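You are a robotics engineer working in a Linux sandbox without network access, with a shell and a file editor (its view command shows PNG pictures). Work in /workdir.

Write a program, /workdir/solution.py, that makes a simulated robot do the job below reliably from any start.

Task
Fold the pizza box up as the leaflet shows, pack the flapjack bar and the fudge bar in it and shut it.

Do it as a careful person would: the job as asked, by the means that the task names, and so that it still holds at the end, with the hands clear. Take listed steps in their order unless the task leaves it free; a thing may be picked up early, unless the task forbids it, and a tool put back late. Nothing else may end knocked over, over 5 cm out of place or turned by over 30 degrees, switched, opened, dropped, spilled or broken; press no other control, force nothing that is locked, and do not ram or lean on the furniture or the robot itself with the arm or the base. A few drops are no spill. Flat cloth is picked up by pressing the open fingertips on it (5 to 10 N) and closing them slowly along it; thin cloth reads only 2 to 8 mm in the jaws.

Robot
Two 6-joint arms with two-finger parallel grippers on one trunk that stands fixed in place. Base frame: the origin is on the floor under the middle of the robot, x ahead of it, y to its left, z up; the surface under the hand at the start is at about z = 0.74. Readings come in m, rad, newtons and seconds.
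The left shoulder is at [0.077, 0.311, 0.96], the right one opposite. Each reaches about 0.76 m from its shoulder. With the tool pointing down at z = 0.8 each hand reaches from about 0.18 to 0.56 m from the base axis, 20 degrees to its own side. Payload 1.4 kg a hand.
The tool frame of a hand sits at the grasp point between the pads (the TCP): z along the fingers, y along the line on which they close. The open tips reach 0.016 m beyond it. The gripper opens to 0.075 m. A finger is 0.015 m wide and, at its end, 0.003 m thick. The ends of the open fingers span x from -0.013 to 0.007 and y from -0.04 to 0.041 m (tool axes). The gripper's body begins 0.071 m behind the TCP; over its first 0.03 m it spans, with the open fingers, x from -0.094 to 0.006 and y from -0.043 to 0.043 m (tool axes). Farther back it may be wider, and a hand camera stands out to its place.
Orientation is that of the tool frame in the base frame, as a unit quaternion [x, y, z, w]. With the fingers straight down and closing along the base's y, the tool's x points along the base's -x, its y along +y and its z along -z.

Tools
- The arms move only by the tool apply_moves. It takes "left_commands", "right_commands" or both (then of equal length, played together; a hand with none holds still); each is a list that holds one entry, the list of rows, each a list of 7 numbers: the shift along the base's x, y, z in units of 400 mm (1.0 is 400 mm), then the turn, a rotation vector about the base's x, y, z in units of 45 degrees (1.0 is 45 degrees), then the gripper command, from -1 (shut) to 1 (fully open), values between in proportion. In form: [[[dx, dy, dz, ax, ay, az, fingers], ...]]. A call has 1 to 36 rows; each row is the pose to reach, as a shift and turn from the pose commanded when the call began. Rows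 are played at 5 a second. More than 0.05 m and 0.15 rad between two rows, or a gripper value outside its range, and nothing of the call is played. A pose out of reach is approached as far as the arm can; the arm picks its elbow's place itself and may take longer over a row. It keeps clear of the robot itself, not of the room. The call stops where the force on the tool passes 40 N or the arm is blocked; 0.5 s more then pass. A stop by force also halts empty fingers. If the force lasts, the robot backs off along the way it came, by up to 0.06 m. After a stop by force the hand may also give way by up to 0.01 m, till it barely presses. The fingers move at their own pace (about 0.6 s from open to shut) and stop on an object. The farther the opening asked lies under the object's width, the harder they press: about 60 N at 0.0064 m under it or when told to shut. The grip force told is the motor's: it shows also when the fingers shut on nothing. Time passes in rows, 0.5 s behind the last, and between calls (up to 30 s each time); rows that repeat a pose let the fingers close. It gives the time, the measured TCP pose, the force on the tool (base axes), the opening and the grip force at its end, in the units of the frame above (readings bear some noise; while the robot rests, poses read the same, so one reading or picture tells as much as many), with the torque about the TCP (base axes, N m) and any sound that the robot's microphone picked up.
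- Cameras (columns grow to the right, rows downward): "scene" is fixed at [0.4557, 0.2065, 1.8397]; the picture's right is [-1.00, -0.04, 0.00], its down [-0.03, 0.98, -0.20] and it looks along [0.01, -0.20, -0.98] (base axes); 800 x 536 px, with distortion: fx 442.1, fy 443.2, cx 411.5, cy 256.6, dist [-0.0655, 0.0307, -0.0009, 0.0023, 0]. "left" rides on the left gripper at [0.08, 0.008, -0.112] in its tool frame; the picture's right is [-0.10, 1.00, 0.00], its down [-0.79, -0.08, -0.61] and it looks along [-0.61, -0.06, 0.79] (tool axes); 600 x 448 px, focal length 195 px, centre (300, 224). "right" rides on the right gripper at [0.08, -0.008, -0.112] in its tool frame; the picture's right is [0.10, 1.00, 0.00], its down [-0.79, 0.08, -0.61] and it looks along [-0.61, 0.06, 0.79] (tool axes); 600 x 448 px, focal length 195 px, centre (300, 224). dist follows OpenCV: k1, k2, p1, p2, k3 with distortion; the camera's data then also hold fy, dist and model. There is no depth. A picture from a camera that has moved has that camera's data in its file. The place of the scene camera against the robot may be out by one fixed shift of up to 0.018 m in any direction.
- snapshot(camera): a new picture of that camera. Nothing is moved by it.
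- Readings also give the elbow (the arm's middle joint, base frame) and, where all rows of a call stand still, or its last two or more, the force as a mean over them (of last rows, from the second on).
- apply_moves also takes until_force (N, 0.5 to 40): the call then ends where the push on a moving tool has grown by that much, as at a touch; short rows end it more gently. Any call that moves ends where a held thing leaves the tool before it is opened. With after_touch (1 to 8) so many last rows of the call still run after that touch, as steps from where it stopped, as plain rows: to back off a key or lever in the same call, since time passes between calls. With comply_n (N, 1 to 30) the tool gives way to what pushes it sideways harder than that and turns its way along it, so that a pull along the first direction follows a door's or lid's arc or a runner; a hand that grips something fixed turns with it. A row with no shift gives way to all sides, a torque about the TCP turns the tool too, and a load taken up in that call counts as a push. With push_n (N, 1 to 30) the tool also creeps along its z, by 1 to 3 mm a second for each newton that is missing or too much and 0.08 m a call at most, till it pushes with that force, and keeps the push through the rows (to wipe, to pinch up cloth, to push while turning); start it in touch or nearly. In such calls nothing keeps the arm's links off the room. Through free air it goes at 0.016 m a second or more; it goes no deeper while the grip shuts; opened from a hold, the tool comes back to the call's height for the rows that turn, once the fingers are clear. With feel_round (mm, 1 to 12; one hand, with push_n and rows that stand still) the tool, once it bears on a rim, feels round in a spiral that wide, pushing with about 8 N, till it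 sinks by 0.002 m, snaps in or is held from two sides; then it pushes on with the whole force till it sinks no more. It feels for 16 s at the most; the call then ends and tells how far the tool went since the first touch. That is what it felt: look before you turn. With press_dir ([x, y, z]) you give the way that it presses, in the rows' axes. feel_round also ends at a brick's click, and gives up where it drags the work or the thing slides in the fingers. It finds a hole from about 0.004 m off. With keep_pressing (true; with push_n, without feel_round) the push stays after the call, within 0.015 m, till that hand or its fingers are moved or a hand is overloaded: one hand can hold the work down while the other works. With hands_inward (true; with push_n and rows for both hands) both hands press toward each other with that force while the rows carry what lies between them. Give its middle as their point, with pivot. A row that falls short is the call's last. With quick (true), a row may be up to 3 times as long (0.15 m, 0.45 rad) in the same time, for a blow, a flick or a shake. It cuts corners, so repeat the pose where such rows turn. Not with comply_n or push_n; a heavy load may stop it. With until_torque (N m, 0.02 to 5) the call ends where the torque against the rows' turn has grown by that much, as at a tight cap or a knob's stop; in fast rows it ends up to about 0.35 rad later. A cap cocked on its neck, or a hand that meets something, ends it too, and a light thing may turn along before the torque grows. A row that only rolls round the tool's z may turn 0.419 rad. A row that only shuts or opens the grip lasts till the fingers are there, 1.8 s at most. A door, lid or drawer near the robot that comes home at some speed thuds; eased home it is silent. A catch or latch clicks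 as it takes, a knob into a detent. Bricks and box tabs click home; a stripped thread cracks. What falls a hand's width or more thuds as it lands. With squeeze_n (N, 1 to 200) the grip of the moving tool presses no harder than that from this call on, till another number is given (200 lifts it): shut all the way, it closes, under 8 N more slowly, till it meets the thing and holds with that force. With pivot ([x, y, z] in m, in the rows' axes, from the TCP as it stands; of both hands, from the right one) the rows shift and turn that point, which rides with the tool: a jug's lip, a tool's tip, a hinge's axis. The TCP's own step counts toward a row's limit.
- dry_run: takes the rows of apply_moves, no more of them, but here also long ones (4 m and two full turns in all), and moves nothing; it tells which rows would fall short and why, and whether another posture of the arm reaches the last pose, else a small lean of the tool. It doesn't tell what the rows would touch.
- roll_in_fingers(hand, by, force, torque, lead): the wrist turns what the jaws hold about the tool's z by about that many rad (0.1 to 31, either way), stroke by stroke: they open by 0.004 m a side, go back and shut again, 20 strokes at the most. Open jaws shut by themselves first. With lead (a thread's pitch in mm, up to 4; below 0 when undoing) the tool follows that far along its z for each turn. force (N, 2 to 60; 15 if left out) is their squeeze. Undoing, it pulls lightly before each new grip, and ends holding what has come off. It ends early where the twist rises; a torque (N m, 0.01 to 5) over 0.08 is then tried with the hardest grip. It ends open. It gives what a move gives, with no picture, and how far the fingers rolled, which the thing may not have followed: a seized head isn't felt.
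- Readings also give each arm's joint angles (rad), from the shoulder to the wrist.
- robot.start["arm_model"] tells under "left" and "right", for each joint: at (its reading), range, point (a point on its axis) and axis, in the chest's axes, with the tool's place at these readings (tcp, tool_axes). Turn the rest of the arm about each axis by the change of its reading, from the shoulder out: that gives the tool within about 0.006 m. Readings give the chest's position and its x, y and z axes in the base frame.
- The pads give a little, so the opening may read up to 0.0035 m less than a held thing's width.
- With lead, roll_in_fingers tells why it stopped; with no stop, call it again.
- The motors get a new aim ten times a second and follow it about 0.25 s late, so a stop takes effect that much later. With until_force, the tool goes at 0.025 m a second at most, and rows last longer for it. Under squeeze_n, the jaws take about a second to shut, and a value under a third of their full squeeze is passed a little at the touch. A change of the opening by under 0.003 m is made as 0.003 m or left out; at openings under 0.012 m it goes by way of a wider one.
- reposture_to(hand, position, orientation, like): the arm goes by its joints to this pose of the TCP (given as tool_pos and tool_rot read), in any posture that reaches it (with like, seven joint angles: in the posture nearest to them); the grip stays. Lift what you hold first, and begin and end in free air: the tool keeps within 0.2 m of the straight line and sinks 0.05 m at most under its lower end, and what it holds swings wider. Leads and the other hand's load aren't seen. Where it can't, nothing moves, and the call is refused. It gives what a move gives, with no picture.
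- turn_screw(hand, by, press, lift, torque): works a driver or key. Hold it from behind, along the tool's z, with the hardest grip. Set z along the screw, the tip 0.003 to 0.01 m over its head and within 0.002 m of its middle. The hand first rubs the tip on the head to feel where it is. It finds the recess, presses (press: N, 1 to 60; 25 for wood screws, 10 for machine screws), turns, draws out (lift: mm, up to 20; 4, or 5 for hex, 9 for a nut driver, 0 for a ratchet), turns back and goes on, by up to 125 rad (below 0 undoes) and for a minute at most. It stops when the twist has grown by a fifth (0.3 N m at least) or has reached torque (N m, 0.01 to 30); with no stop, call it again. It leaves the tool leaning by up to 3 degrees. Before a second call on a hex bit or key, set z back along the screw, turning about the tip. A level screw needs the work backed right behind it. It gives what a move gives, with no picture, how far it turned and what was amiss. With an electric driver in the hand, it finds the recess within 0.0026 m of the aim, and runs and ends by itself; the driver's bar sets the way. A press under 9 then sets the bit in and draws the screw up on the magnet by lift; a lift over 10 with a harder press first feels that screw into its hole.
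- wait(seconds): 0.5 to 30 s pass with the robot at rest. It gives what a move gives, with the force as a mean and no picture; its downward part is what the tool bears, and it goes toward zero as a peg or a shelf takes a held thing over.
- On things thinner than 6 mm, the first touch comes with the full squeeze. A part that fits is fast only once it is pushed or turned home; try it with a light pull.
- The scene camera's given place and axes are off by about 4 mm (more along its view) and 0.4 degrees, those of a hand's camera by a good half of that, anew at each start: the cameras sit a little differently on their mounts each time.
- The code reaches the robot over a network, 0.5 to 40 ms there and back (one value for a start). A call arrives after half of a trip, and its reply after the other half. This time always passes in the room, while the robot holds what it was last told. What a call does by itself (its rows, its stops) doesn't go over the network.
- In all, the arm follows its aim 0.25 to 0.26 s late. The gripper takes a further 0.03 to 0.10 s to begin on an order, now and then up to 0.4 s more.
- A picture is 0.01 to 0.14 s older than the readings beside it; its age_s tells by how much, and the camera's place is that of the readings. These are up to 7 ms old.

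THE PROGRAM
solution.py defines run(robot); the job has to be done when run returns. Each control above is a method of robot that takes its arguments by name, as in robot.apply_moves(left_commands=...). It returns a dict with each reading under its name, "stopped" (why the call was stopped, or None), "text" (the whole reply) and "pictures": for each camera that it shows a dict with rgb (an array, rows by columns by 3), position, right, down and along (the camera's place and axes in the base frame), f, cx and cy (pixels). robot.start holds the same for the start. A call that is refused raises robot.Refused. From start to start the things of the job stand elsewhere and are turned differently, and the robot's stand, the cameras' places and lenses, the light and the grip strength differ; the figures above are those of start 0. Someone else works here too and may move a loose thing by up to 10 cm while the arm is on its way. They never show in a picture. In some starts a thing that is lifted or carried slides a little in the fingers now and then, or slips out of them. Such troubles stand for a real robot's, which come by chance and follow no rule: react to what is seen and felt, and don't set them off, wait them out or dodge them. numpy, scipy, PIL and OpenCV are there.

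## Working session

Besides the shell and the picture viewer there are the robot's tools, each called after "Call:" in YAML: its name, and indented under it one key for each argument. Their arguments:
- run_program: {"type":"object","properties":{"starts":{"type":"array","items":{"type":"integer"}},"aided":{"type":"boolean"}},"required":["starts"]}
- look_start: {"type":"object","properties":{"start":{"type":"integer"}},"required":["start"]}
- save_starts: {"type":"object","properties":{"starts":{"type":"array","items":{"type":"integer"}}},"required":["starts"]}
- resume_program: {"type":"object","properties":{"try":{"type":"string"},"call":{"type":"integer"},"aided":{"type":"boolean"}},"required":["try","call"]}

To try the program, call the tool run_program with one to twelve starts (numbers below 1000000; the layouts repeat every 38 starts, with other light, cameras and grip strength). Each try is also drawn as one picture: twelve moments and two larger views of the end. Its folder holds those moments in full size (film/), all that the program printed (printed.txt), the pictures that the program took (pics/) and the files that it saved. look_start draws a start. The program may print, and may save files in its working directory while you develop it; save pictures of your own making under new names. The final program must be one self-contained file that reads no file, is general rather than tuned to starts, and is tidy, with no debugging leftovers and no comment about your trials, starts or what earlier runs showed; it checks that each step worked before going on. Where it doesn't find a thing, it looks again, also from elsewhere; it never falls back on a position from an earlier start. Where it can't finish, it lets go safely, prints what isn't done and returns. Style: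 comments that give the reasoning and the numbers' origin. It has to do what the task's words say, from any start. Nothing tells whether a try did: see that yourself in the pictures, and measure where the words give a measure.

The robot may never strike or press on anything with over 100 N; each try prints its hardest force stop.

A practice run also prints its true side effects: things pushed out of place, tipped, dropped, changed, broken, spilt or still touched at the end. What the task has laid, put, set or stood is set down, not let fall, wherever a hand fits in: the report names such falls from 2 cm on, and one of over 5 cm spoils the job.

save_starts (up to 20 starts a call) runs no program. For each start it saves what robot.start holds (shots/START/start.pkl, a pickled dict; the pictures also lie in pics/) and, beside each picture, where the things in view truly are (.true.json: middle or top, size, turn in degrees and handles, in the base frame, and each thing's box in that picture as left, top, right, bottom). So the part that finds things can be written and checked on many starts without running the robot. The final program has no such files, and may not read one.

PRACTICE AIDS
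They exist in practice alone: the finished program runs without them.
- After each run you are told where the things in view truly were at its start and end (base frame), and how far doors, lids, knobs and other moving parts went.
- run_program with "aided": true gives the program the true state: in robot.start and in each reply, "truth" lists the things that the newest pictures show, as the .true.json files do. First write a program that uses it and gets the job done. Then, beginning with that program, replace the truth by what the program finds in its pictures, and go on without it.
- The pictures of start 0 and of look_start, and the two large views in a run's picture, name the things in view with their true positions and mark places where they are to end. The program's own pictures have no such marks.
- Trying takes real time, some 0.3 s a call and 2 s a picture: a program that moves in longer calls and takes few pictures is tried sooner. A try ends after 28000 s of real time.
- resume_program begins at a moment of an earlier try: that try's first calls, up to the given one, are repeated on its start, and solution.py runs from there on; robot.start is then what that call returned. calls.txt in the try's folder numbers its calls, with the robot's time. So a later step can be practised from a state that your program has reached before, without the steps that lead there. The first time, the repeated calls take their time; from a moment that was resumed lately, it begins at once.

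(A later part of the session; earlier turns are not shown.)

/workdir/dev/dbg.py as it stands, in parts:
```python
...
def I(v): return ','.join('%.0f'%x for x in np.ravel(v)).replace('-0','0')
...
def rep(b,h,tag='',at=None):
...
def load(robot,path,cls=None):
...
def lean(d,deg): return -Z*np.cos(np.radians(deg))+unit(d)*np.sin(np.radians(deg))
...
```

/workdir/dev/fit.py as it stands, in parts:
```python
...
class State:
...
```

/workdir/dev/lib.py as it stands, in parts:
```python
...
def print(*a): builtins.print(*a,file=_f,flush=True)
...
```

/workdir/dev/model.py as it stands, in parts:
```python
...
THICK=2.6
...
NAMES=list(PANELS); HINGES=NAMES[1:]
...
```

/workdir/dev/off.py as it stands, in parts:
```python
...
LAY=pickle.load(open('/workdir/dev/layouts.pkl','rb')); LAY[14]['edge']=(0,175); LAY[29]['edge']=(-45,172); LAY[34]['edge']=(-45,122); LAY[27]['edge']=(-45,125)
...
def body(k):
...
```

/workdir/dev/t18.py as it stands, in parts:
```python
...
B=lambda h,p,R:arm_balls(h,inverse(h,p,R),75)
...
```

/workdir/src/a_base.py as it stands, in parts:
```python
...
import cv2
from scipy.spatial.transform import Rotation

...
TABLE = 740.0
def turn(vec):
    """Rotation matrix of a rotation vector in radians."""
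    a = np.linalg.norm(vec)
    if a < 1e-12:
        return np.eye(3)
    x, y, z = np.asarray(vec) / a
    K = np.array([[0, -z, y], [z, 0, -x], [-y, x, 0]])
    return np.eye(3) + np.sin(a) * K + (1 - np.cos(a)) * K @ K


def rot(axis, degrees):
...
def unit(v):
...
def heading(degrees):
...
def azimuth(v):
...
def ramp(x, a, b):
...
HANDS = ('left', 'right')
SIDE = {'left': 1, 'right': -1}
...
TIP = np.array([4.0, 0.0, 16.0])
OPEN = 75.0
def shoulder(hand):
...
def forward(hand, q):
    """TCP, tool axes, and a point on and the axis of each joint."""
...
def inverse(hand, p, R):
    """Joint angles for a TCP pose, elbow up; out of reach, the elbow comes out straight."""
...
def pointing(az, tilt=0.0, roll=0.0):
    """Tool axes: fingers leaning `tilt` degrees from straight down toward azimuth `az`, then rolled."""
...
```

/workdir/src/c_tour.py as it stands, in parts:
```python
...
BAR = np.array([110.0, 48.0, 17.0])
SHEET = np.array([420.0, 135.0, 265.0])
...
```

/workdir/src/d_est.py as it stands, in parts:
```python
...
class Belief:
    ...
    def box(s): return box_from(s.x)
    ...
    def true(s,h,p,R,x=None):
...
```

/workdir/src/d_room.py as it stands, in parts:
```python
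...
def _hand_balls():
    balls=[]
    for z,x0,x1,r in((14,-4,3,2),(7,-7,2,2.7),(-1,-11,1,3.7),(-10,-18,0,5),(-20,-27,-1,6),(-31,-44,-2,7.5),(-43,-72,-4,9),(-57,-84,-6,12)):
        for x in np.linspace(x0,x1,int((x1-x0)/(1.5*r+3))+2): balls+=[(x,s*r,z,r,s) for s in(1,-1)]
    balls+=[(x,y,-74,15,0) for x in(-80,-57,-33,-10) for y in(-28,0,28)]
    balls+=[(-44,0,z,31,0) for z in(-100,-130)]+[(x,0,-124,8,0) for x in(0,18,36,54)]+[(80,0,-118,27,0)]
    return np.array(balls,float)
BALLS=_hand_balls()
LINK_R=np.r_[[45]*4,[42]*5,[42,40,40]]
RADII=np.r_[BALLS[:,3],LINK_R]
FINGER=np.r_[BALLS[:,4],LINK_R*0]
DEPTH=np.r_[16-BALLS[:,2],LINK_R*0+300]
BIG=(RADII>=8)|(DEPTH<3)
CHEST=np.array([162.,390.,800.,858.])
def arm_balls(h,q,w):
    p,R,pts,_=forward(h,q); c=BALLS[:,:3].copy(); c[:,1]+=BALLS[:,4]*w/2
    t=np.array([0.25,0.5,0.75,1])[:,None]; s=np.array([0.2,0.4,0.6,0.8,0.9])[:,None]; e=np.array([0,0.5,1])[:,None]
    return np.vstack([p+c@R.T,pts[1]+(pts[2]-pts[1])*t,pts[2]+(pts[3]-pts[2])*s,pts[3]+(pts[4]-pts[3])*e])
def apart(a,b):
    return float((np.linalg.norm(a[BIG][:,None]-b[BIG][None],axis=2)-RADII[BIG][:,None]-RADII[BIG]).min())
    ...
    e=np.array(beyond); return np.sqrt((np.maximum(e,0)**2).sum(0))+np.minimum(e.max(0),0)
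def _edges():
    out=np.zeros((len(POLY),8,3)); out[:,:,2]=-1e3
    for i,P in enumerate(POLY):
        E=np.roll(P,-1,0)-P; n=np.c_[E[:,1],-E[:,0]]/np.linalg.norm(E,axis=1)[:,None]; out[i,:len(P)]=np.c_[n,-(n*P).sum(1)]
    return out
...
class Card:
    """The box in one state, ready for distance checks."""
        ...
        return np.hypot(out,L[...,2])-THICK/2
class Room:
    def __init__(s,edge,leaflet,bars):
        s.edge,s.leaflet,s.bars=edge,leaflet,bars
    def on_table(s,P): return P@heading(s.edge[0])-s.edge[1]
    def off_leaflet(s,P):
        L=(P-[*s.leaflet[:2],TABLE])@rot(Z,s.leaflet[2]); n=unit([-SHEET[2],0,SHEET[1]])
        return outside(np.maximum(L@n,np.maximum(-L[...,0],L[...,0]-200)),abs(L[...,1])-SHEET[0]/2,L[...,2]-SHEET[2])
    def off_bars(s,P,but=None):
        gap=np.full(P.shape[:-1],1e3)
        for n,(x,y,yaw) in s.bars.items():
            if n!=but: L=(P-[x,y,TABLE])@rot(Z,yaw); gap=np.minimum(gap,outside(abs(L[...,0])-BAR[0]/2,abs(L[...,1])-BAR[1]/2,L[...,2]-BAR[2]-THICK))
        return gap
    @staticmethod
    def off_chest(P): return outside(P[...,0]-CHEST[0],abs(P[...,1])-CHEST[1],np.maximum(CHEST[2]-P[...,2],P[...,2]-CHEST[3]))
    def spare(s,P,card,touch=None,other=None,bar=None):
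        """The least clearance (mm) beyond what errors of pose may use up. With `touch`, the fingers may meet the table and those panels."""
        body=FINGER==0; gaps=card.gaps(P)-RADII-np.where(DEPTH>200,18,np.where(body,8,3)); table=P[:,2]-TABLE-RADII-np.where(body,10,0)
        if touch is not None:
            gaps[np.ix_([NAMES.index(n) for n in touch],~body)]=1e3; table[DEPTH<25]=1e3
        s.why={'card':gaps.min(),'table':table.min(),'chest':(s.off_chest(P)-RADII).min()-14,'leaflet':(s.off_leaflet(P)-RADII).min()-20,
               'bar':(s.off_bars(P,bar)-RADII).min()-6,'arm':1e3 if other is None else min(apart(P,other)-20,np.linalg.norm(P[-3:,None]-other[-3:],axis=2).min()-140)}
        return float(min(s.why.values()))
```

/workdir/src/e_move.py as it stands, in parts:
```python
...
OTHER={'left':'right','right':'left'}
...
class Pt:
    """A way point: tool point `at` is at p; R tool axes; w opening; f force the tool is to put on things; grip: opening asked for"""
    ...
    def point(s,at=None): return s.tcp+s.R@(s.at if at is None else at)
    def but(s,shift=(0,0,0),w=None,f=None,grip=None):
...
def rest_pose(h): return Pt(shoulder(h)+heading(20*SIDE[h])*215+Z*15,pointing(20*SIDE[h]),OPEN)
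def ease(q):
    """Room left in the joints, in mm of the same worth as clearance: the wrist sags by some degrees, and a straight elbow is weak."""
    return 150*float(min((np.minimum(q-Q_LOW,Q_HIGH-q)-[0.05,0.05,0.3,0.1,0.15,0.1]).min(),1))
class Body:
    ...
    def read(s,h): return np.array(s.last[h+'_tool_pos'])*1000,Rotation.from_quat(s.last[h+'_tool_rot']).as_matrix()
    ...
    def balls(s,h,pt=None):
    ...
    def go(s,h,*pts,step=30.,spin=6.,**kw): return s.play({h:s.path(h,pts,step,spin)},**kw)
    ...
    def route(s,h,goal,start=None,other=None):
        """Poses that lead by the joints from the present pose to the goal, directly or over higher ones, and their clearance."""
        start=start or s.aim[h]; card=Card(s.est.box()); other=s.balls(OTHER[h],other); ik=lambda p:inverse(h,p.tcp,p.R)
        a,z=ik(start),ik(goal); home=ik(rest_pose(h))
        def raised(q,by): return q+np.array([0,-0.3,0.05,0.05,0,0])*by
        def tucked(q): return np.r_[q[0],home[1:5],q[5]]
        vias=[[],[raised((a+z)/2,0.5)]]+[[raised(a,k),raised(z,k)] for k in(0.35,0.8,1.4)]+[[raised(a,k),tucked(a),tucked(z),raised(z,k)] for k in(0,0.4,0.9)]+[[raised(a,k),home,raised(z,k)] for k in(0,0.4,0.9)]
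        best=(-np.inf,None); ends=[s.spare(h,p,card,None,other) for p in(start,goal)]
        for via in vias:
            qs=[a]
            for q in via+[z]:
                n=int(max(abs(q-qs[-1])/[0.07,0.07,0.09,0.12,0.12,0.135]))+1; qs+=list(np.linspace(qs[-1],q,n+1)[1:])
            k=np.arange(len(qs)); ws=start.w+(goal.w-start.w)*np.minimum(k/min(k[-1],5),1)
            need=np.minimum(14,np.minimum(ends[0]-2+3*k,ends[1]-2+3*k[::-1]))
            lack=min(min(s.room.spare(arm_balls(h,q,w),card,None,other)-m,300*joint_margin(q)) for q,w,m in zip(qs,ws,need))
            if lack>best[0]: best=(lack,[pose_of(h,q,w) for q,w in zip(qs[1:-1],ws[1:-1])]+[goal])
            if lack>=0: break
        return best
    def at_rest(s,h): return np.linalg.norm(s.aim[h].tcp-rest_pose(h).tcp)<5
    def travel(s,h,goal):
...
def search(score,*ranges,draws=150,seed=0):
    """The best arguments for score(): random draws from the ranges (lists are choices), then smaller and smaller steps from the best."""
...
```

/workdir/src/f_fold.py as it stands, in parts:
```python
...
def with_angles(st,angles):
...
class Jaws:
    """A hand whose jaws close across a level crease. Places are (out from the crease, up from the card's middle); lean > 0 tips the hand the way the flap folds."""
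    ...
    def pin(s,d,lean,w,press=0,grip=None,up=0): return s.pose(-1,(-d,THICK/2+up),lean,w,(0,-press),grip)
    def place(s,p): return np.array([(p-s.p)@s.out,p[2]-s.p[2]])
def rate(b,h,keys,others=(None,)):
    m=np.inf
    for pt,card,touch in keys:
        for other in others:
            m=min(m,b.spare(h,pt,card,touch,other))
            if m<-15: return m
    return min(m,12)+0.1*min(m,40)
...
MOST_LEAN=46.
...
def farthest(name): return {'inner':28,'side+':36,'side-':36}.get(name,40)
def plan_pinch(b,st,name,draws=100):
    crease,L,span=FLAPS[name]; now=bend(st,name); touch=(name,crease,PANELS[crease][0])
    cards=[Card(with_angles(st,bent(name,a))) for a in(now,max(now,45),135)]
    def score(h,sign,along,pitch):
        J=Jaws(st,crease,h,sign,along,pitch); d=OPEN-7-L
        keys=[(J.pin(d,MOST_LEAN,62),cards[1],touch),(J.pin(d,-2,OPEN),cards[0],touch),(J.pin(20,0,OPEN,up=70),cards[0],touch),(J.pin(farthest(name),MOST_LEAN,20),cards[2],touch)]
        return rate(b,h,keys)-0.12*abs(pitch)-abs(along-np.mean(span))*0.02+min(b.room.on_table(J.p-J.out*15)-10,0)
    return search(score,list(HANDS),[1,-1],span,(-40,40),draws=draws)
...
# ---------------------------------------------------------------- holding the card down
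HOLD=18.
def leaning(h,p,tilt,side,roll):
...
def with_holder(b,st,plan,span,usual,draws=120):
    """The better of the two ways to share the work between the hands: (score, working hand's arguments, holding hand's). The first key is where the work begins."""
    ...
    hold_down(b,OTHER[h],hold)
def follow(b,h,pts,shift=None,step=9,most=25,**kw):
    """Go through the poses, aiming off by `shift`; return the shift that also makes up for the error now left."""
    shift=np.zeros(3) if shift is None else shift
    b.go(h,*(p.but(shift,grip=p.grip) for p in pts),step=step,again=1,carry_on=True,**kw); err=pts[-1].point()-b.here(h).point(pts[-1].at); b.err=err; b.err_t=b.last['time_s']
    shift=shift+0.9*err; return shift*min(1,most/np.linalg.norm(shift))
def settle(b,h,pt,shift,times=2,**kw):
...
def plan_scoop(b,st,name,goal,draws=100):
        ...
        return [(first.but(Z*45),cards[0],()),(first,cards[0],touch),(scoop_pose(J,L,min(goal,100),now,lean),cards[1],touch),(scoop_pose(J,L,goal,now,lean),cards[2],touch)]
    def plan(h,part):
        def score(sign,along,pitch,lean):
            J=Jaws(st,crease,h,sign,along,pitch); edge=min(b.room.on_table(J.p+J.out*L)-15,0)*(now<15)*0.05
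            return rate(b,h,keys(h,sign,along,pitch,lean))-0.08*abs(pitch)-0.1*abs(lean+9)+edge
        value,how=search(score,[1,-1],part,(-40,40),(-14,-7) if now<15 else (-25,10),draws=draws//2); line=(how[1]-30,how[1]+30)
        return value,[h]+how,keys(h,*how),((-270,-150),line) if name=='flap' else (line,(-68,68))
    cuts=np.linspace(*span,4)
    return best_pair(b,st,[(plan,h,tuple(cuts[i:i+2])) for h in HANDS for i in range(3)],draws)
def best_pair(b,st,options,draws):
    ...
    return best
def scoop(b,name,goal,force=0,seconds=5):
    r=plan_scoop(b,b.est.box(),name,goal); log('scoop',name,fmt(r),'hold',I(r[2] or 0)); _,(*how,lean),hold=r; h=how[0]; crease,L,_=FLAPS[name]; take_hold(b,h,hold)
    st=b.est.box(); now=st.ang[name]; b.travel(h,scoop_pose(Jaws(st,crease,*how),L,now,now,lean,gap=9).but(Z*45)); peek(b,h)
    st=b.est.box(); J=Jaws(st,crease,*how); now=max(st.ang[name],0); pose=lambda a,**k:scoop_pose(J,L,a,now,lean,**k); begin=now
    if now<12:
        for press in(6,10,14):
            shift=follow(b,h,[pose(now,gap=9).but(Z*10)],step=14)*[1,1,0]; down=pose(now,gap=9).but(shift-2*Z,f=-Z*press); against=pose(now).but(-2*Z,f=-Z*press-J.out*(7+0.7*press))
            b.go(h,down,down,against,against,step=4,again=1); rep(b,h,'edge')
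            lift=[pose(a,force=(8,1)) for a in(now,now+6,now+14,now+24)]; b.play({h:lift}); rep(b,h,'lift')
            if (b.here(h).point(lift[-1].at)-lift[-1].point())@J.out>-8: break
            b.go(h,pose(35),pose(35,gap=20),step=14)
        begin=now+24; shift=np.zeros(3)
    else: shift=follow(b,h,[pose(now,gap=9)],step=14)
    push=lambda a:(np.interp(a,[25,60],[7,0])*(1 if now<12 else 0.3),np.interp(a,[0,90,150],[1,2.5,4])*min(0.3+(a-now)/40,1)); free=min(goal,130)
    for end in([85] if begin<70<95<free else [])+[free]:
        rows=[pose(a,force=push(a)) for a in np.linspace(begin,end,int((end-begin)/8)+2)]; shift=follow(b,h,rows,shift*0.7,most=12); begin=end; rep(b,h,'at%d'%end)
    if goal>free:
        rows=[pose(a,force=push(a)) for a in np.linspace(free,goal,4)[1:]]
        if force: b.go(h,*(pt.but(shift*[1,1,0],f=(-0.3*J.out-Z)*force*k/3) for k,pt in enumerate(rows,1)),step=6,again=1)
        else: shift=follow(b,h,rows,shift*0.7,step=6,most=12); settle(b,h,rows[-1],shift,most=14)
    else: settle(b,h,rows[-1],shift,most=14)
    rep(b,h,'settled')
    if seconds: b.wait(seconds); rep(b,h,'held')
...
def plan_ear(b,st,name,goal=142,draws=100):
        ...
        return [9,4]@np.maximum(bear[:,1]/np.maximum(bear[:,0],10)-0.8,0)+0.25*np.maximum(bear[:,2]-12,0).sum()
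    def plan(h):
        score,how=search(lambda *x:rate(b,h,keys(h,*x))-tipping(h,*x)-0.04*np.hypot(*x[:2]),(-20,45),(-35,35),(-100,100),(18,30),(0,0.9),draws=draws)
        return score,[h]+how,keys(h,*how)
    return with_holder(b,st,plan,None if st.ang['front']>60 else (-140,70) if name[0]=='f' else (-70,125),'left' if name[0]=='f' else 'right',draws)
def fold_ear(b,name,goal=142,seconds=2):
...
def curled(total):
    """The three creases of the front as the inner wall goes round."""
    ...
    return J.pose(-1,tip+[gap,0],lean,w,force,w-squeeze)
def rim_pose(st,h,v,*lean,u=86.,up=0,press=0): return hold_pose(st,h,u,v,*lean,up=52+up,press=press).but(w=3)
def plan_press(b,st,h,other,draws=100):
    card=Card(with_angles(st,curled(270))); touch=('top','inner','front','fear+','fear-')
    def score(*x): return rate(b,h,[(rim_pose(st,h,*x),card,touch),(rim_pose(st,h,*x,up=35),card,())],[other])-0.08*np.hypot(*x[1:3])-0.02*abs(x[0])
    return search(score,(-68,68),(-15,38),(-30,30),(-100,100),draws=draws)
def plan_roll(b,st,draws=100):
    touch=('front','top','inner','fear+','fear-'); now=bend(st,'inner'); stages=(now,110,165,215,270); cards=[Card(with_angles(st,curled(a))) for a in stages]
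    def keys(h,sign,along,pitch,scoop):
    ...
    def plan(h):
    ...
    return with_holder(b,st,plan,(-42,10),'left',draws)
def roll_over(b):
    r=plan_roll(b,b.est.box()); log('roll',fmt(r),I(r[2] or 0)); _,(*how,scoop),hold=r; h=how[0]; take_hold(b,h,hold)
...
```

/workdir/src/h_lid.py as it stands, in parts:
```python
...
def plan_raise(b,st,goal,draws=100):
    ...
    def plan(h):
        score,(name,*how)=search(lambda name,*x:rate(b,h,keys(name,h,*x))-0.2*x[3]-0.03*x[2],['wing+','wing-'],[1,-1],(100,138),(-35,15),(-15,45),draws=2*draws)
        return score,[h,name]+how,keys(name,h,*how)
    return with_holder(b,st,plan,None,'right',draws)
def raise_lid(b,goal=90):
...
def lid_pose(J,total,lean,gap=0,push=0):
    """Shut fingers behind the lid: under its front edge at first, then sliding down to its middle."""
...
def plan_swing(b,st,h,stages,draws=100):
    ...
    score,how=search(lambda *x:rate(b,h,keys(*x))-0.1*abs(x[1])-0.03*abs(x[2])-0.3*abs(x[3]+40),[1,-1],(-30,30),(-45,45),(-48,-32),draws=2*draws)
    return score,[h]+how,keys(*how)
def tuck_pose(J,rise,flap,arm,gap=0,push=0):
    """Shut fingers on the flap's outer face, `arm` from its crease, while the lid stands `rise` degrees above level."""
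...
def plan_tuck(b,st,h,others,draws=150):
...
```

```bash
cd /workdir && python3 - <<'E'
s=open('src/d_room.py').read()
s=s.replace("LINK_R=np.r_[[45]*4,[42]*5,[42,40,40]]","LINK_R=np.r_[[45]*4,[34]*5,[40,30,26],[26,26]]")
s=s.replace("p,R,pts,_=forward(h,q); c=","p,R,pts,ax=forward(h,q); c=")
s=s.replace("pts[3]+(pts[4]-pts[3])*e])","pts[3]+(pts[4]-pts[3])*e,pts[4]+ax[4]*SIDE[h]*np.array([[35],[67]])])")
s=s.replace("balls+=[(-44,0,z,31,0) for z in(-100,-130)]+[(x,0,-124,8,0) for x in(0,18,36,54)]+[(80,0,-118,27,0)]","balls+=[(-44,0,z,28,0) for z in(-100,-130)]+[(x,0,-124,8,0) for x in(0,18,36,54)]+[(80,0,-118,20,0)]+[(-84,y,-66,8,0) for y in(-44,44)]")
s=s.replace("min(apart(P,other)-20,np.linalg.norm(P[-3:,None]-other[-3:],axis=2).min()-140)","apart(P,other)-24")
open('src/d_room.py','w').write(s)
E
cat >> dev/t18.py <<'E'
import collections
w=[]
for h,p,S,o in A:
    a,c=B(h,p,S),B(OTHER[h],*o); d=np.linalg.norm(a[:,None]-c,axis=2)-RADII[:,None]-RADII; i,j=np.unravel_index(d.argmin(),d.shape); w.append((d.min(),apart(a,c),i,j))
nm=lambda i:I(BALLS[i,:4]) if i<len(BALLS) else 'L%d'%(i-len(BALLS))
for x in sorted(w)[-12:]+sorted(w)[:8]: print('%.0f %.0f'%x[:2],nm(x[2]),nm(x[3]),end=' | ')
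print(len(RADII),BIG.sum())
E
python3 dev/t18.py | sed -n '2p;12,20p'
```

```text
apart -38,-27,-18,-8,7,19,30
chest -13,-5,0,2,5,23,54
21 21 80,0,-118,20 L13 | 21 21 L13 L9 | 21 21 L13 L13 | 22 22 L9 L13 | 22 22 -44,0,-130,28 L13 | 23 23 L9 L13 | 23 23 -80,0,-74,15 L13 | 23 23 L9 L13 | 24 24 L13 L13 | 24 24 L13 L13 | 25 25 L10 L13 | 30 30 L9 L13 | -38 -38 -44,0,-100,28 80,0,-118,20 | -38 -38 80,0,-118,20 -44,0,-100,28 | -37 -37 -80,28,-74,15 -44,0,-100,28 | -35 -35 -44,0,-100,28 80,0,-118,20 | -34 -34 -45,9,-43,9 -44,0,-100,28 | -33 -33 80,0,-118,20 -44,0,-100,28 | -33 -33 -44,0,-100,28 -80,0,-74,15 | -33 -33 80,0,-118,20 -44,0,-100,28 | 97 63
```

```bash
cd /workdir && python3 - <<'E'
exec(open('/workdir/dev/off.py').read())
import collections
R=collections.defaultdict(list)
for k in sorted(LAY):
    seen={}
    for f in glob.glob(f'shots/{k}/**/*.true.json',recursive=True):
        T=json.load(open(f)); T=T if isinstance(T,list) else T.get('things',T)
        for t in T:
            if 'pizza' not in t['name'] and 'bar' not in t['name']: seen[t['name']]=t
    e=LAY[k]['edge']
    for n,t in seen.items():
        p=np.array(t.get('centre') or t.get('top'))*1000; R[n].append((p@heading(e[0])-e[1],p[0],p[1],np.hypot(p[0]-400,p[1]+100)))
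for n,v in R.items(): v=np.array(v); print(n,len(v),I(v.min(0)),I(v.max(0)))
E
python3 dev/tile.py view/a.jpg 4 0.5 $(for k in 3 6 10 14 20 24 30 36; do ls shots/$k/pics/*scene.png; done); python3 -c "import black" 2>&1 | tail -1; python3 --version
```

```text
leaflet 10 512,446,-540,312 574,642,-299,459
damson jam jar 1 672,357,-838,739 672,357,-838,739
lemon curd jar 1 652,279,-887,796 652,279,-887,796
ModuleNotFoundError: No module named 'black'
Python 3.13.15
```

View /workdir/view/a.jpg

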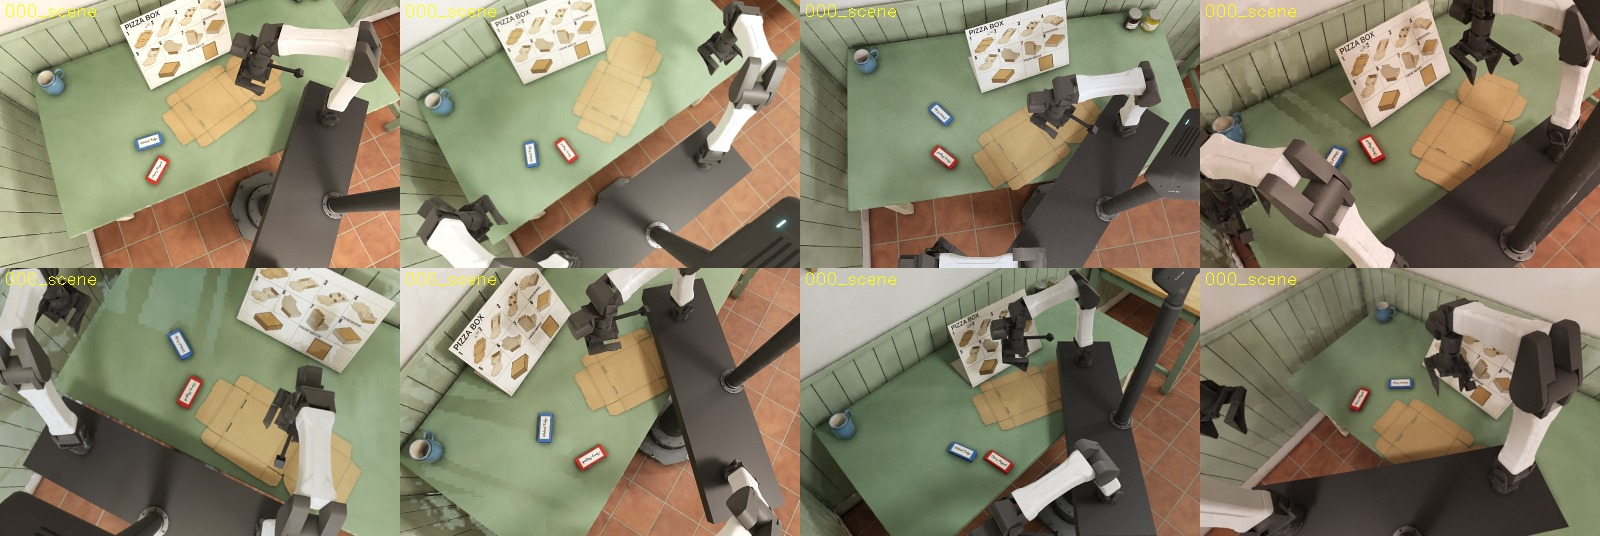

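```bash
cd /workdir && for r in 056 057; do sed -n '/^def run/,$p' runs/${r}_start26/solution.py; done; grep -v ' v[0-9]* *$' runs/056_start26/out.txt | grep -v '^  *!!\|^hold\|^catch\|^swept\|^pushed\|^held' | sed -n '1,75p' | cut -c1-120 | sed 's/ err [^|]*|/|/' | tr '\n' ';' | cut -c1-3600
```

```text
def run(robot):
    b=load(robot,'/workdir/runs/048_start26/ck_front.pkl')
    for n in('bear-','bear+'): fold_ear(b,n,158,4)
    for n in('wing-','wing+'): fold_flap(b,n,40,110); push_over(b,n,165)
    fold_flap(b,'flap',42,100); save(b,'flap')
    raise_lid(b,80); save(b,'raised')
    slot=pack_bar(b,'flapjack',(0,90,180,270)); pack_bar(b,'fudge',[slot+180]); save(b,'packed')
    shut_lid(b)
def run(robot):
    b=load(robot,'/workdir/runs/053_start26/ck_ears.pkl'); let_go(b,'left'); make_way(b,'left'); make_way(b,'right')
    hold_down(b,'left',(0,20,-5,100)); h='right'; st=b.est.box(); J=Jaws(st,'flap',h,-1,0,0)
    b.travel(h,J.pose(0,(-30,90),0,0)); peek(b,h); J=Jaws(b.est.box(),'flap',h,-1,0,0)
    s=follow(b,h,[J.pose(0,(-25,30),0,0)],step=14); s=follow(b,h,[J.pose(0,arc(30,a)+arc(4,a+90),0,0,arc(4,a-90)) for a in(90,70,50,30,15)],s,step=8); rep(b,h,'down'); b.wait(4)
    b.go(h,*[J.pose(0,arc(30,a)+arc(4,a+90),0,0) for a in(30,60,90)],J.pose(0,(-15,90),0,0),step=10); peek(b,h)
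    raise_lid(b,80); save(b,'raised')
    slot=pack_bar(b,'flapjack',(0,90,180,270)); pack_bar(b,'fudge',[slot+180]); save(b,'packed')
    shut_lid(b)
bear- 13:r,3,6,-44,21,1 0.7 hold 0,20,-5,100;  v1  front=90 top=80 inner=99 side+=89 side-=89 fear+=90 fear-=90 bear+=79 bear-=79 B399,-136,90;rim l 92,4,53| ;settled r -51,-65,19| bear-=158;  v3  bear-=91;bear+ 12:r,6,13,-100,29,1 0.5 hold 0,20,-5,100;settled r -50,66,26| ;  v5  bear+=95;wing- 13:r,1,-248,0;d13 50,36,54 r -251,-64,-4| ;d21 50,32,60 r -252,-57,-4| wing-=12 B404,-139,91;d24 70,36,57 r -254,-62,-1| wing-=51;  v9  wing-=24;d26 110,43,38 r -255,-72,3| wing-=67 B399,-139,88;  v10  wing-=40;push wing- 3:r,-1,-245,3,-7 hold -105,-12,38,-14,-48;settled r -247,-74,21| wing-=104;  v12  wing-=60 B405,-150,86;wing+ -6:r,-1,-285,-40;d20 50,31,60 r -283,62,0| wing+=15;d24 70,33,57 r -281,66,-1| wing+=22;d26 110,46,38 r -279,73,0| wing+=27;d28 110,35,35 r -281,78,4| wing+=49;  v17  wing+=30;d29 110,32,35 r -280,78,4| wing+=65 B408,-145,87;  v18  wing+=38;d32 110,32,37 r -281,70,1| wing+=83;  v19  wing+=44;push wing+ 0:r,-1,-244,-0,-6 hold -143,65,38,16,-85;settled r -252,68,7| wing+=24 B374,-128,109;  v21  wing+=42;flap 13:r,-1,20,-0;d22 50,30,61 r -295,22,0| flap=48;  v23  flap=20 B370,-117,109;d26 100,46,44 r -287,22,-8| flap=124;  v24  flap=62;CHECKPOINT flap t 718.0;raise 6:r,w,1,107,-0,15 wing- 1,5,-1,-100;rim l 93,4,53| ;grasp r -250,-79,25| wing-=48;20 r -243,-72,75| ;40 r -203,-82,128| ;60 r -152,-83,157| ;80 r -94,-82,171| ;back r -193,-83,135| ;CHECKPOINT raised t 764.2;flapjack 6:l,270,1,-1,1,-16,-5;bar 0.7,432.0,180.0,122.0 431,183,121;down l 266,-154,14| ;grip l 267,-153,12| ;over l 4,-35,114| ;set l 3,-33,15| ;bar 0.6,404.0,-108.0,110.0 403,-107,469;fudge -1:l,450,1,1,-2,-14,-3;  v32 FAIL ;bar 0.6,584.0,192.0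,78.0 575,191,79;down l 226,-292,9| ;grip l 226,-294,15| ;over l 4,33,107| ;set l 3,33,18| ;bar 0.6,340.0,-132.0,110.0 338,-129,649;CHECKPOINT packed t 823.6;shut -8:r,-1,-0,-7,-9,-35 0,12,-3,82;rim l 96,0,52| ;70 r -181,0,175| lid=71;110 r -38,1,193| lid=26;138 r 17,2,152| ;152 r 38,3,121| ;tuck 13:1,0,-1,-29;CHECKPOINT 152 t 857.3;on l 2,0,142| ;stop r 6,2,99| ;151,88 l -6,0,136| ;24,114 l 95,-46,187| ;17,114 l 105,-41,159| ;
```

```bash
cd /workdir && for r in 038 039 040; do sed -n '/^def run/,$p' runs/${r}_start26/solution.py;  grep -v ' v[0-9]* *$' runs/${r}_start26/out.txt | grep -v '^  *!!\|^hold\|^catch\|^swept\|^pushed\|^held' | cut -c1-120 | sed 's/ [lr] -\?[0-9]*,.* err [^|]*|/|/' | tr '\n' ';' | cut -c1-1500; echo; done
```

```text
def run(robot):
    b=load(robot,'/workdir/runs/030_start26/ck_sides.pkl')
    for n in('side+','side-'): probe(b,n)
    save(b,'sides')
push side+ 14:r,1,0,0,-11 hold 115,-46,12,-8,-37;  v1 FAIL ;9| side+=137 fear+=-3 bear+=-3;9| ;15| side+=141 fear+=-9 bear+=-9;15| side+=144 fear+=-16 bear+=-16;21| side+=146 fear+=-21 bear+=-21;21| side+=149 fear+=-28 bear+=-28;27| side+=150 fear+=-33 bear+=-33;27| side+=154 fear+=-48 bear+=-48;  v2  side+=161 fear+=-74 bear+=-74;  v3  side+=94 fear+=-37 bear+=-38;push side- 13:r,-1,0,1,15 hold 118,0,24,-11,85;9| side-=136 fear-=-2 bear-=-2;9| ;15| side-=138 fear-=-5 bear-=-5;15| fear-=-7 bear-=-7;21| side-=141 fear-=-10 bear-=-10;21| side-=143 fear-=-14 bear-=-14;27| fear-=-17 bear-=-17;27| side-=145 fear-=-19 bear-=-19;  v5  fear-=-22 bear-=-23;  v6  side-=87 fear-=-9 bear-=-9;CHECKPOINT sides t 242.1;

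def run(robot):
    b=load(robot,'/workdir/runs/038_start26/ck_sides.pkl')
    for n in('bear+','bear-','fear+','fear-'): fold_ear(b,n)
    save(b,'ears')
    fold_flap(b,'inner',25,78)
    save(b,'inner')
bear+ 13:r,3,10,-81,24,0 0.2 hold 118,0,24,-11,85;  v1  side+=94 side-=87 fear+=-37 fear-=-9 bear+=-38 bear-=-9 B395,-141,90;settled| ;  v2  bear+=79;bear- 13:r,14,15,-67,29,0 0.5 hold 118,0,24,-11,85;settled| bear-=141;  v4  bear-=79;fear+ 13:l,2,-4,98,30,0 0.0 hold -140,20,1,1,-15;settled| fear+=146;  v6  fear+=83;fear- 13:l,35,-9,51,26,0 0.3 hold -140,20,1,1,-15;settled| ;  v8  fear-=80;CHECKPOINT ears t 321.8;inner 0:r,1,5,-18;d6 50,42,63| top=28 inner=21;  v10  top=8 inner=5 B396,-145,90;d10 69,46,62| top=27 inner=42;  v11  top=12 inner=19;CHECKPOINT inner t 353.9;

def run(robot):
    b=load(robot,'/workdir/runs/039_start26/ck_inner.pkl')
    for n in('side-','side+'): nudge(b,n)
    save(b,'nudged')
    roll_over(b)
    save(b,'rolled')
side- 13:r,-1,-20,-0;  v1  top=12 inner=19 side+=84 side-=75 fear+=82 fear-=80 bear+=79 bear-=79 B397,-147,90;d36 99,21,45| side-=92;  v2  side-=87 B384,-147,91;side+ 7:r,1,-2,-30;d36 99,21,45| side+=92 B397,-145,90;CHECKPOINT nudged t 382.6;roll 13:l,1,13,-2,-40 -30,26,4,1,-29;80| front=13 top=27 inner=33;115| front=43 top=31 inner=37 side+=88 side-=85 fear+=84;148| front=66 top=35 inner=42 side-=83 fear+=87 fear-=85;180| front=76 top=53 inner=51 fear-=92;205| front=84 top=62 inner=62 side-=88 fear+=89 fear-=89;235| front=88 top=72 inner=81;270| inner=99;hard| front=90 top=70 inner=109 B399,-149,90;  v12  front=87 top=60 inner=88;CHECKPOINT rolled t 422.0;
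```

```bash
cd /workdir && cp -r src dev/src_old && python3 - <<'E'
s=open('src/a_base.py').read()
s=s.replace("from scipy.spatial.transform import Rotation","from scipy.spatial.distance import cdist\nfrom scipy.spatial.transform import Rotation")
s=s.replace("""    x, y, z = np.asarray(vec) / a
    K = np.array([[0, -z, y], [z, 0, -x], [-y, x, 0]])
    return np.eye(3) + np.sin(a) * K + (1 - np.cos(a)) * K @ K""","""    return cv2.Rodrigues(np.array(vec, float))[0]""").replace("""    a = np.linalg.norm(vec)
    if a < 1e-12:
        return np.eye(3)
""","")
open('src/a_base.py','w').write(s)

s=open('src/d_room.py').read()
s=s.replace("[40,30,26],[26,26]]","[40,30,26],[28,35]]")
a=s.index('def apart'); z=s.index('def _edges')
s=s[:a]+'''def obstacle(*arms):
    """The larger balls of an arm in one or more postures, as rows of x, y, z and radius."""
    return np.vstack([np.c_[P,RADII][BIG] for P in arms])
def apart(P,other): return float((cdist(P[BIG],other[:,:3])-other[:,3]).min(1).__sub__(RADII[BIG]).min())
def block(centre,yaw,half):
    """The six faces of an upright block, as rows of outward normal and offset."""
    N=np.r_[rot(Z,yaw).T,-rot(Z,yaw).T]; return np.c_[N,-N@centre-np.r_[half,half]]
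def beyond(P,faces):
    """Distance of points from solids given by their faces (one column for each solid); negative within."""
    e=(P@faces[...,:3].reshape(-1,3).T+faces[...,3].ravel()).reshape(*P.shape[:-1],-1,6)
    return np.sqrt((np.maximum(e,0)**2).sum(-1))+np.minimum(e.max(-1),0)
CHEST=block([0,0,829],0,[162,390,29])
'''.replace(".min(1).__sub__(RADII[BIG]).min()",".min(1)-RADII[BIG]).min(").replace("float((cdist","float(((cdist")+s[z:]
s=s.replace("CHEST=np.array([162.,390.,800.,858.])\n","")
s=s[:s.index('class Room')]+'''SOFT=FINGER!=0
CARD_MARGIN=RADII+np.where(DEPTH>200,18,np.where(SOFT,3,8))
class Room:
    """The table's near edge (heading of its inward normal, distance), the leaflet and the bars (x, y, heading)."""
    def __init__(s,edge,leaflet,bars):
        s.edge,s.leaflet,s.bars=edge,leaflet,bars; s.cache={}
    def on_table(s,P): return P@heading(s.edge[0])-s.edge[1]
    def solids(s,but=None):
        """The faces of the chest, the leaflet and the bars."""
        key=tuple(tuple(place) for n,place in s.bars.items() if n!=but)
        if key not in s.cache:
            foot=np.array([*s.leaflet[:2],TABLE]); back=heading(s.leaflet[2]); stand=block(foot+100*back,s.leaflet[2],[100,SHEET[0]/2,SHEET[2]])
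            slope=unit(Z*SHEET[1]-back*SHEET[2]); stand[3]=[*slope,-slope@foot]
            s.cache[key]=np.array([CHEST,stand]+[block([x,y,TABLE],yaw,[BAR[0]/2,BAR[1]/2,BAR[2]+THICK]) for x,y,yaw in key])
        return s.cache[key]
    def spare(s,P,card,touch=None,other=None,bar=None):
        """The least clearance (mm) beyond what errors of pose may use up. With `touch`, the fingers may meet the table and those panels."""
        gaps=card.gaps(P)-CARD_MARGIN; table=P[:,2]-TABLE-RADII-10*~SOFT
        if touch is not None:
            for n in touch: gaps[NAMES.index(n),SOFT]=np.inf
            table[DEPTH<25]=np.inf
        solid=(beyond(P,s.solids(bar))-RADII[:,None]).min(0)
        return float(min(gaps.min(),table.min(),(solid-[14,20,6,6][:len(solid)]).min(),np.inf if other is None else apart(P,other)-16))
'''
open('src/d_room.py','w').write(s)

s=open('src/e_move.py').read()
s=s.replace("other=s.balls(OTHER[h],other);","other=obstacle(s.balls(OTHER[h],other));")
s=s.replace("[0.05,0.05,0.3,0.1,0.15,0.1]).min(),1))","[0.05,0.05,0.3,0.1,0.15,0.1]).min(),2.45-q[2],1))")
open('src/e_move.py','w').write(s)

s=open('src/f_fold.py').read()
def sub(a,z,new):
    global s
    i=s.index(a); j=s.index(z,i); s=s[:i]+new+s[j:]
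sub('def rate(','# -----','''def rate(b,h,keys,other=None):
    """The worth of a hand's key poses: their least clearance, which counts for little beyond 12 mm."""
    m=np.inf
    for pt,card,touch in keys:
        m=min(m,b.spare(h,pt,card,touch,other))
        if m<-15: return m
    return min(m,12)+0.1*min(m,40)
''')
sub('HOLD=18.','def follow(','''RIM=((89,89),(-55,55),52)
def leaning(h,p,tilt,side,roll):
    az=azimuth(p-shoulder(h)); return rot(heading(az),side)@pointing(az,tilt,roll)
def hold_pose(st,h,u,v,z,tilt,side,roll,up=0,press=0):
    """Shut fingertips on the card, or a little apart on the front wall's rim, which then lies between them."""
    p=st.c+st.R@[u,v,THICK]; R=leaning(h,p,tilt,side,roll)
    return Pt(p+Z*(z+up),R,3*(z>0),TIP-X*10*ramp(R[2,0],-0.1,0.1),-Z*press)
def plan_hold(b,st,h,patch,cards,other,draws=100):
    """The best way for a hand to press somewhere on the patch (range of u, range of v, height). A hold that it has already is kept if it will do."""
    *spans,z=patch; touch=('front','top','inner','fear+','fear-','flap') if z else ('base','back','lid','front')
    def score(u,v,*lean):
        pt=hold_pose(st,h,u,v,z,*lean); m=rate(b,h,[(pt,cards[0],touch)],other); tilt=np.hypot(*lean[:2])
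        if m>-15: m=min(m,rate(b,h,[(pt,c,touch) for c in cards[1:]]+[(pt.but(Z*(35 if z else 65)),cards[0],())]))
        return m-0.05*tilt-0.25*max(tilt-24,0)-0.01*abs(lean[2])-0.02*abs(v-np.mean(spans[1]))+min(b.room.on_table(pt.point())-20,0)
    now=b.holding.get(h)
    if now and now[2]==z and all(lo<=x<=hi for x,(lo,hi) in zip(now,spans)) and score(*now[:2],*now[3:])>4: return score(*now[:2],*now[3:]),now
    value,(u,v,*lean)=search(score,*spans,(-30,40),(-30,30),(-100,100),draws=2*draws)
    return value,[u,v,z,*lean]
def best_pair(b,st,options,draws):
    """The best way to share the work: (score, working hand's arguments, holding hand's). Each option is a plan for the working hand: its score, its arguments, its key poses from where the work begins, and the patch to be held."""
    best=(-np.inf,None,None)
    for value,how,keys,patch in sorted(options,key=lambda f:-f[0]-2*(OTHER[f[1][0]] in b.holding)):
        if value<-15 and best[1] is None: best=(value,how,None)
        if value<max(best[0],-15) or best[0]>10: continue
        h=how[0]; q0,q1=(inverse(h,p.tcp,p.R) for p in(rest_pose(h),keys[0][0]))
        other=obstacle(*(b.balls(h,k[0]) for k in keys),*(arm_balls(h,q0+(q1-q0)*t,OPEN) for t in(0.4,0.7)))
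        held=plan_hold(b,st,OTHER[h],patch,[k[1] for k in keys[1::2]],other,draws)
        best=max(best,(min(value,held[0]+3),how,held[1]),key=lambda f:f[0])
    return best
def let_go(b,h):
    if b.holding.pop(h,None): pt=b.aim[h].but(f=(0,0,0)); b.go(h,pt,pt.but(Z*65),step=20)
def make_way(b,h):
    let_go(b,h)
    if not b.at_rest(h): b.travel(h,rest_pose(h))
def take_hold(b,h,how):
    """Have the other hand hold the box for hand h. 18 N on the card gives 10 N of friction, twice what a fold takes."""
    g=OTHER[h]; let_go(b,h)
    if b.holding.get(g)==how: return
    let_go(b,g); make_way(b,h); rim=how[2]>0; b.travel(g,hold_pose(b.est.box(),g,*how,up=35 if rim else 65)); st=observe(b,g)
    over=hold_pose(st,g,*how,up=7); shift=follow(b,g,[over],step=14,most=10)
    if rim: shift=settle(b,g,over,shift,most=10)
    pt=hold_pose(st,g,*how,press=14 if rim else 18).but(shift*[1,1,0]); b.holding[g]=how; b.go(g,pt,pt,pt,again=1); rep(b,g,'hold')
''')
sub("    def plan(h,part):","def scoop(",'''    def plan(h,part):
        def score(sign,along,pitch,lean): return rate(b,h,keys(h,sign,along,pitch,lean))-0.06*abs(pitch)-0.05*abs(lean+12)-0.2*max(45-now+lean,0)
        value,how=search(score,[1,-1],part,(-40,40),(-30,15),draws=draws//2)
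        lo,hi=(-75,125 if st.ang['front']<5 else 60) if name[0]=='s' else (-290,-165)
        return value,[h]+how,keys(h,*how),((max(how[1]-reach,lo),min(how[1]+reach,hi)),(-68,68),0)
    cuts=np.linspace(*span,4); reach=110 if name[0]=='s' else 60
    return best_pair(b,st,[plan(h,tuple(cuts[i:i+2])) for h in HANDS for i in range(3)],draws)
''')
s=s.replace("return score,[h]+how,keys(h,*how)\n    return with_holder(b,st,plan,None if st.ang['front']>60 else (-140,70) if name[0]=='f' else (-70,125),'left' if name[0]=='f' else 'right',draws)","return score,[h]+how,keys(h,*how),RIM if st.ang['front']>60 else ((-125,60) if name[0]=='f' else (-60,125),(-65,65),0)\n    return best_pair(b,st,[plan(h) for h in HANDS],draws)")
sub("def rim_pose","def plan_roll",'''def plan_press(b,st,h,other,draws=100):
    return plan_hold(b,with_angles(st,curled(270)),h,((86,86),(-68,68),52),[Card(with_angles(st,curled(270)))],obstacle(other),draws)
''')
sub("    def plan(h):\n        best=(-np.inf,)","def roll_over",'''    def plan(h,span):
        score,how=search(lambda *x:rate(b,h,keys(h,*x))-0.1*abs(x[2])-0.1*(x[3]+40),[1,-1],span,(-40,40),(-40,-22),draws=draws*2//3)
        if score>-15: score=min(score,plan_press(b,st,OTHER[h],b.balls(h,keys(h,*how)[-1][0]),draws//2)[0]+3)
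        return score,[h]+how,keys(h,*how),((-42,10),(-65,65),0)
    return best_pair(b,st,[plan(h,span) for h in HANDS for span in((-45,-20),(20,45))],draws)
''')
s=s.replace("def plan_pinch(b,st,name,draws=100):","def plan_pinch(b,st,name,draws=100):").replace("[(J.pin(d,MOST_LEAN,62),cards[1],touch),(J.pin(d,-2,OPEN),cards[0],touch),(J.pin(20,0,OPEN,up=70),cards[0],touch),(J.pin(farthest(name),MOST_LEAN,20),cards[2],touch)]","[(J.pin(d,MOST_LEAN,62),cards[1],touch),(J.pin(d,-2,OPEN),cards[0],touch),(J.pin(20,0,OPEN,up=70),cards[0],touch),(J.pin(farthest(name),MOST_LEAN,20),cards[2],touch)]")
open('src/f_fold.py','w').write(s)

s=open('src/h_lid.py').read()
s=s.replace("return score,[h,name]+how,keys(name,h,*how)\n    return with_holder(b,st,plan,None,'right',draws)","return score,[h,name]+how,keys(name,h,*how),RIM\n    return best_pair(b,st,[plan(h) for h in HANDS],draws)")
s=s.replace("    return score,[h]+how,keys(*how)\n","""    value=min(score,plan_tuck(b,st,OTHER[h],obstacle(b.balls(h,lid_pose(Jaws(st,'back',h,*how[:3]),165,how[3]))),draws//2)[0]) if score>-15 else score
    return value,[h]+how,keys(*how),RIM
def plan_shut(b,st,draws=100): return best_pair(b,st,[plan_swing(b,st,h,(70,115,138),draws) for h in HANDS],draws)
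""")
open('src/h_lid.py','w').write(s)
E
cat > dev/maps.py <<'E'
exec(open('/workdir/dev/off.py').read())
import itertools
b=body(26); b.room=Room((0,0),(2000,0,0),{})
S={'side+':88,'side-':88}; E={**S,'fear+':83,'fear-':83,'bear+':92,'bear-':92}; T={**E,'fear+':90,'fear-':90,'front':90,'top':80,'inner':99}; W={**T,'wing+':92,'wing-':92,'flap':50}
OPS={'p+':({},lambda st:plan_pinch(b,st,'side+',60)),'p-':({},lambda st:plan_pinch(b,st,'side-',60)),
's+':({**S,'side+':30},lambda st:plan_scoop(b,st,'side+',150,70)),'s-':({**S,'side-':30},lambda st:plan_scoop(b,st,'side-',150,70)),
'f+':({**E,'fear+':-15},lambda st:plan_ear(b,st,'fear+',142,80)),'f-':({**E,'fear-':-15},lambda st:plan_ear(b,st,'fear-',142,80)),
'b+':({**S,'bear+':-15},lambda st:plan_ear(b,st,'bear+',158,80)),'b-':({**S,'bear-':-15},lambda st:plan_ear(b,st,'bear-',158,80)),
'in':(E,lambda st:plan_pinch(b,st,'inner',60)),'ro':({**E,'top':13,'inner':19},lambda st:plan_roll(b,st,70)),
'pw+':(T,lambda st:plan_pinch(b,st,'wing+',60)),'pw-':(T,lambda st:plan_pinch(b,st,'wing-',60)),
'w+':({**T,'wing+':30},lambda st:plan_scoop(b,st,'wing+',157,70)),'w-':({**T,'wing+':92,'wing-':30},lambda st:plan_scoop(b,st,'wing-',157,70)),
'fl':({**W,'flap':0},lambda st:plan_pinch(b,st,'flap',60)),'ra':(W,lambda st:plan_raise(b,st,80,60)),'sh':({**W,'back':22},lambda st:plan_shut(b,st,60))}
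G=[p for p in itertools.product(range(330,580,45),range(-200,61,52),range(30,121,15)) if p[0]-p[1]>=280 and np.hypot(p[0]-60,p[1]-300)<680]
np.random.default_rng(0).shuffle(G); part=int(sys.argv[1]); out={}
for p in G[part::2]:
    t=time.time(); out[p]={k:f(State([*p[:2],TABLE],rot(Z,p[2]),a))[0] for k,(a,f) in OPS.items()}
    pickle.dump(out,open(f'/workdir/dev/map{part}.pkl','wb')); print(len(G),p,I(list(out[p].values())),'%.0fs'%(time.time()-t),flush=True)
E
export OMP_NUM_THREADS=1 OPENBLAS_NUM_THREADS=1; for k in 0 1; do nohup python3 dev/maps.py $k > dev/map$k.log 2>&1 & done; sleep 75; cat dev/map?.log
```

```text
Traceback (most recent call last):
  File "/workdir/dev/maps.py", line 1, in <module>
    exec(open('/workdir/dev/off.py').read())
    ~~~~^^^^^^^^^^^^^^^^^^^^^^^^^^^^^^^^^^^^
  File "<string>", line 2, in <module>
  File "<string>", line 533
    def apart(P,other): return float(((cdist(P[BIG],other[:,:3])-other[:,3]).min(1)-RADII[BIG]).min()
                                    ^
SyntaxError: '(' was never closed
Traceback (most recent call last):
  File "/workdir/dev/maps.py", line 1, in <module>
    exec(open('/workdir/dev/off.py').read())
    ~~~~^^^^^^^^^^^^^^^^^^^^^^^^^^^^^^^^^^^^
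  File "<string>", line 2, in <module>
  File "<string>", line 533
    def apart(P,other): return float(((cdist(P[BIG],other[:,:3])-other[:,3]).min(1)-RADII[BIG]).min()
                                    ^
SyntaxError: '(' was never closed
```

```bash
cd /workdir && sed -i 's/-RADII\[BIG\]).min()$/-RADII[BIG]).min())/' src/d_room.py && export OMP_NUM_THREADS=1 OPENBLAS_NUM_THREADS=1; for k in 0 1; do nohup python3 dev/maps.py $k > dev/map$k.log 2>&1 & done; sleep 75; cat dev/map?.log
```

```text
238 (420, -44, 60) 12,12,15,13,13,7,10,12,-4,5,-3,7,-12,13,-8,6,8 13s
238 (420, 60, 105) 10,12,11,11,10,13,13,11,-4,-1,-63,-20,11,7,11,7,13 13s
238 (465, 8, 120) 10,10,14,12,12,13,13,7,-4,-1,-106,-21,0,-108,9,7,-1 13s
238 (510, -200, 75) -18,-8,13,7,12,-14,13,12,-4,10,-28,8,-100,-94,11,8,12 11s
238 (375, -200, 120) 8,9,11,11,-7,13,13,12,-6,1,8,11,-121,-121,11,2,-19 11s
238 (330, -200, 30) 13,13,14,15,13,13,-17,2,-4,9,-18,-21,-16,-15,-18,-11,-13 10s
238 (510, 60, 75) -9,-20,15,-35,13,5,12,12,-4,-2,6,13,14,13,11,2,13 12s
238 (555, 60, 90) -80,-20,12,-113,13,6,12,-34,-4,-23,-112,-20,12,-93,11,-7,13 11s
238 (510, -44, 90) -20,-20,12,-16,13,12,13,11,-8,-15,-73,-20,-4,-9,11,8,13 12s
238 (510, 60, 45) 9,9,14,12,13,-4,12,12,-4,-60,13,13,13,14,1,-3,2 12s
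238 (555, 8, 30) 9,10,12,13,7,-71,11,12,-21,-156,13,13,14,13,9,-5,-18 11s
238 (375, 60, 60) 12,12,11,14,13,12,6,11,-4,0,-16,-3,-17,3,-15,5,0 13s
```

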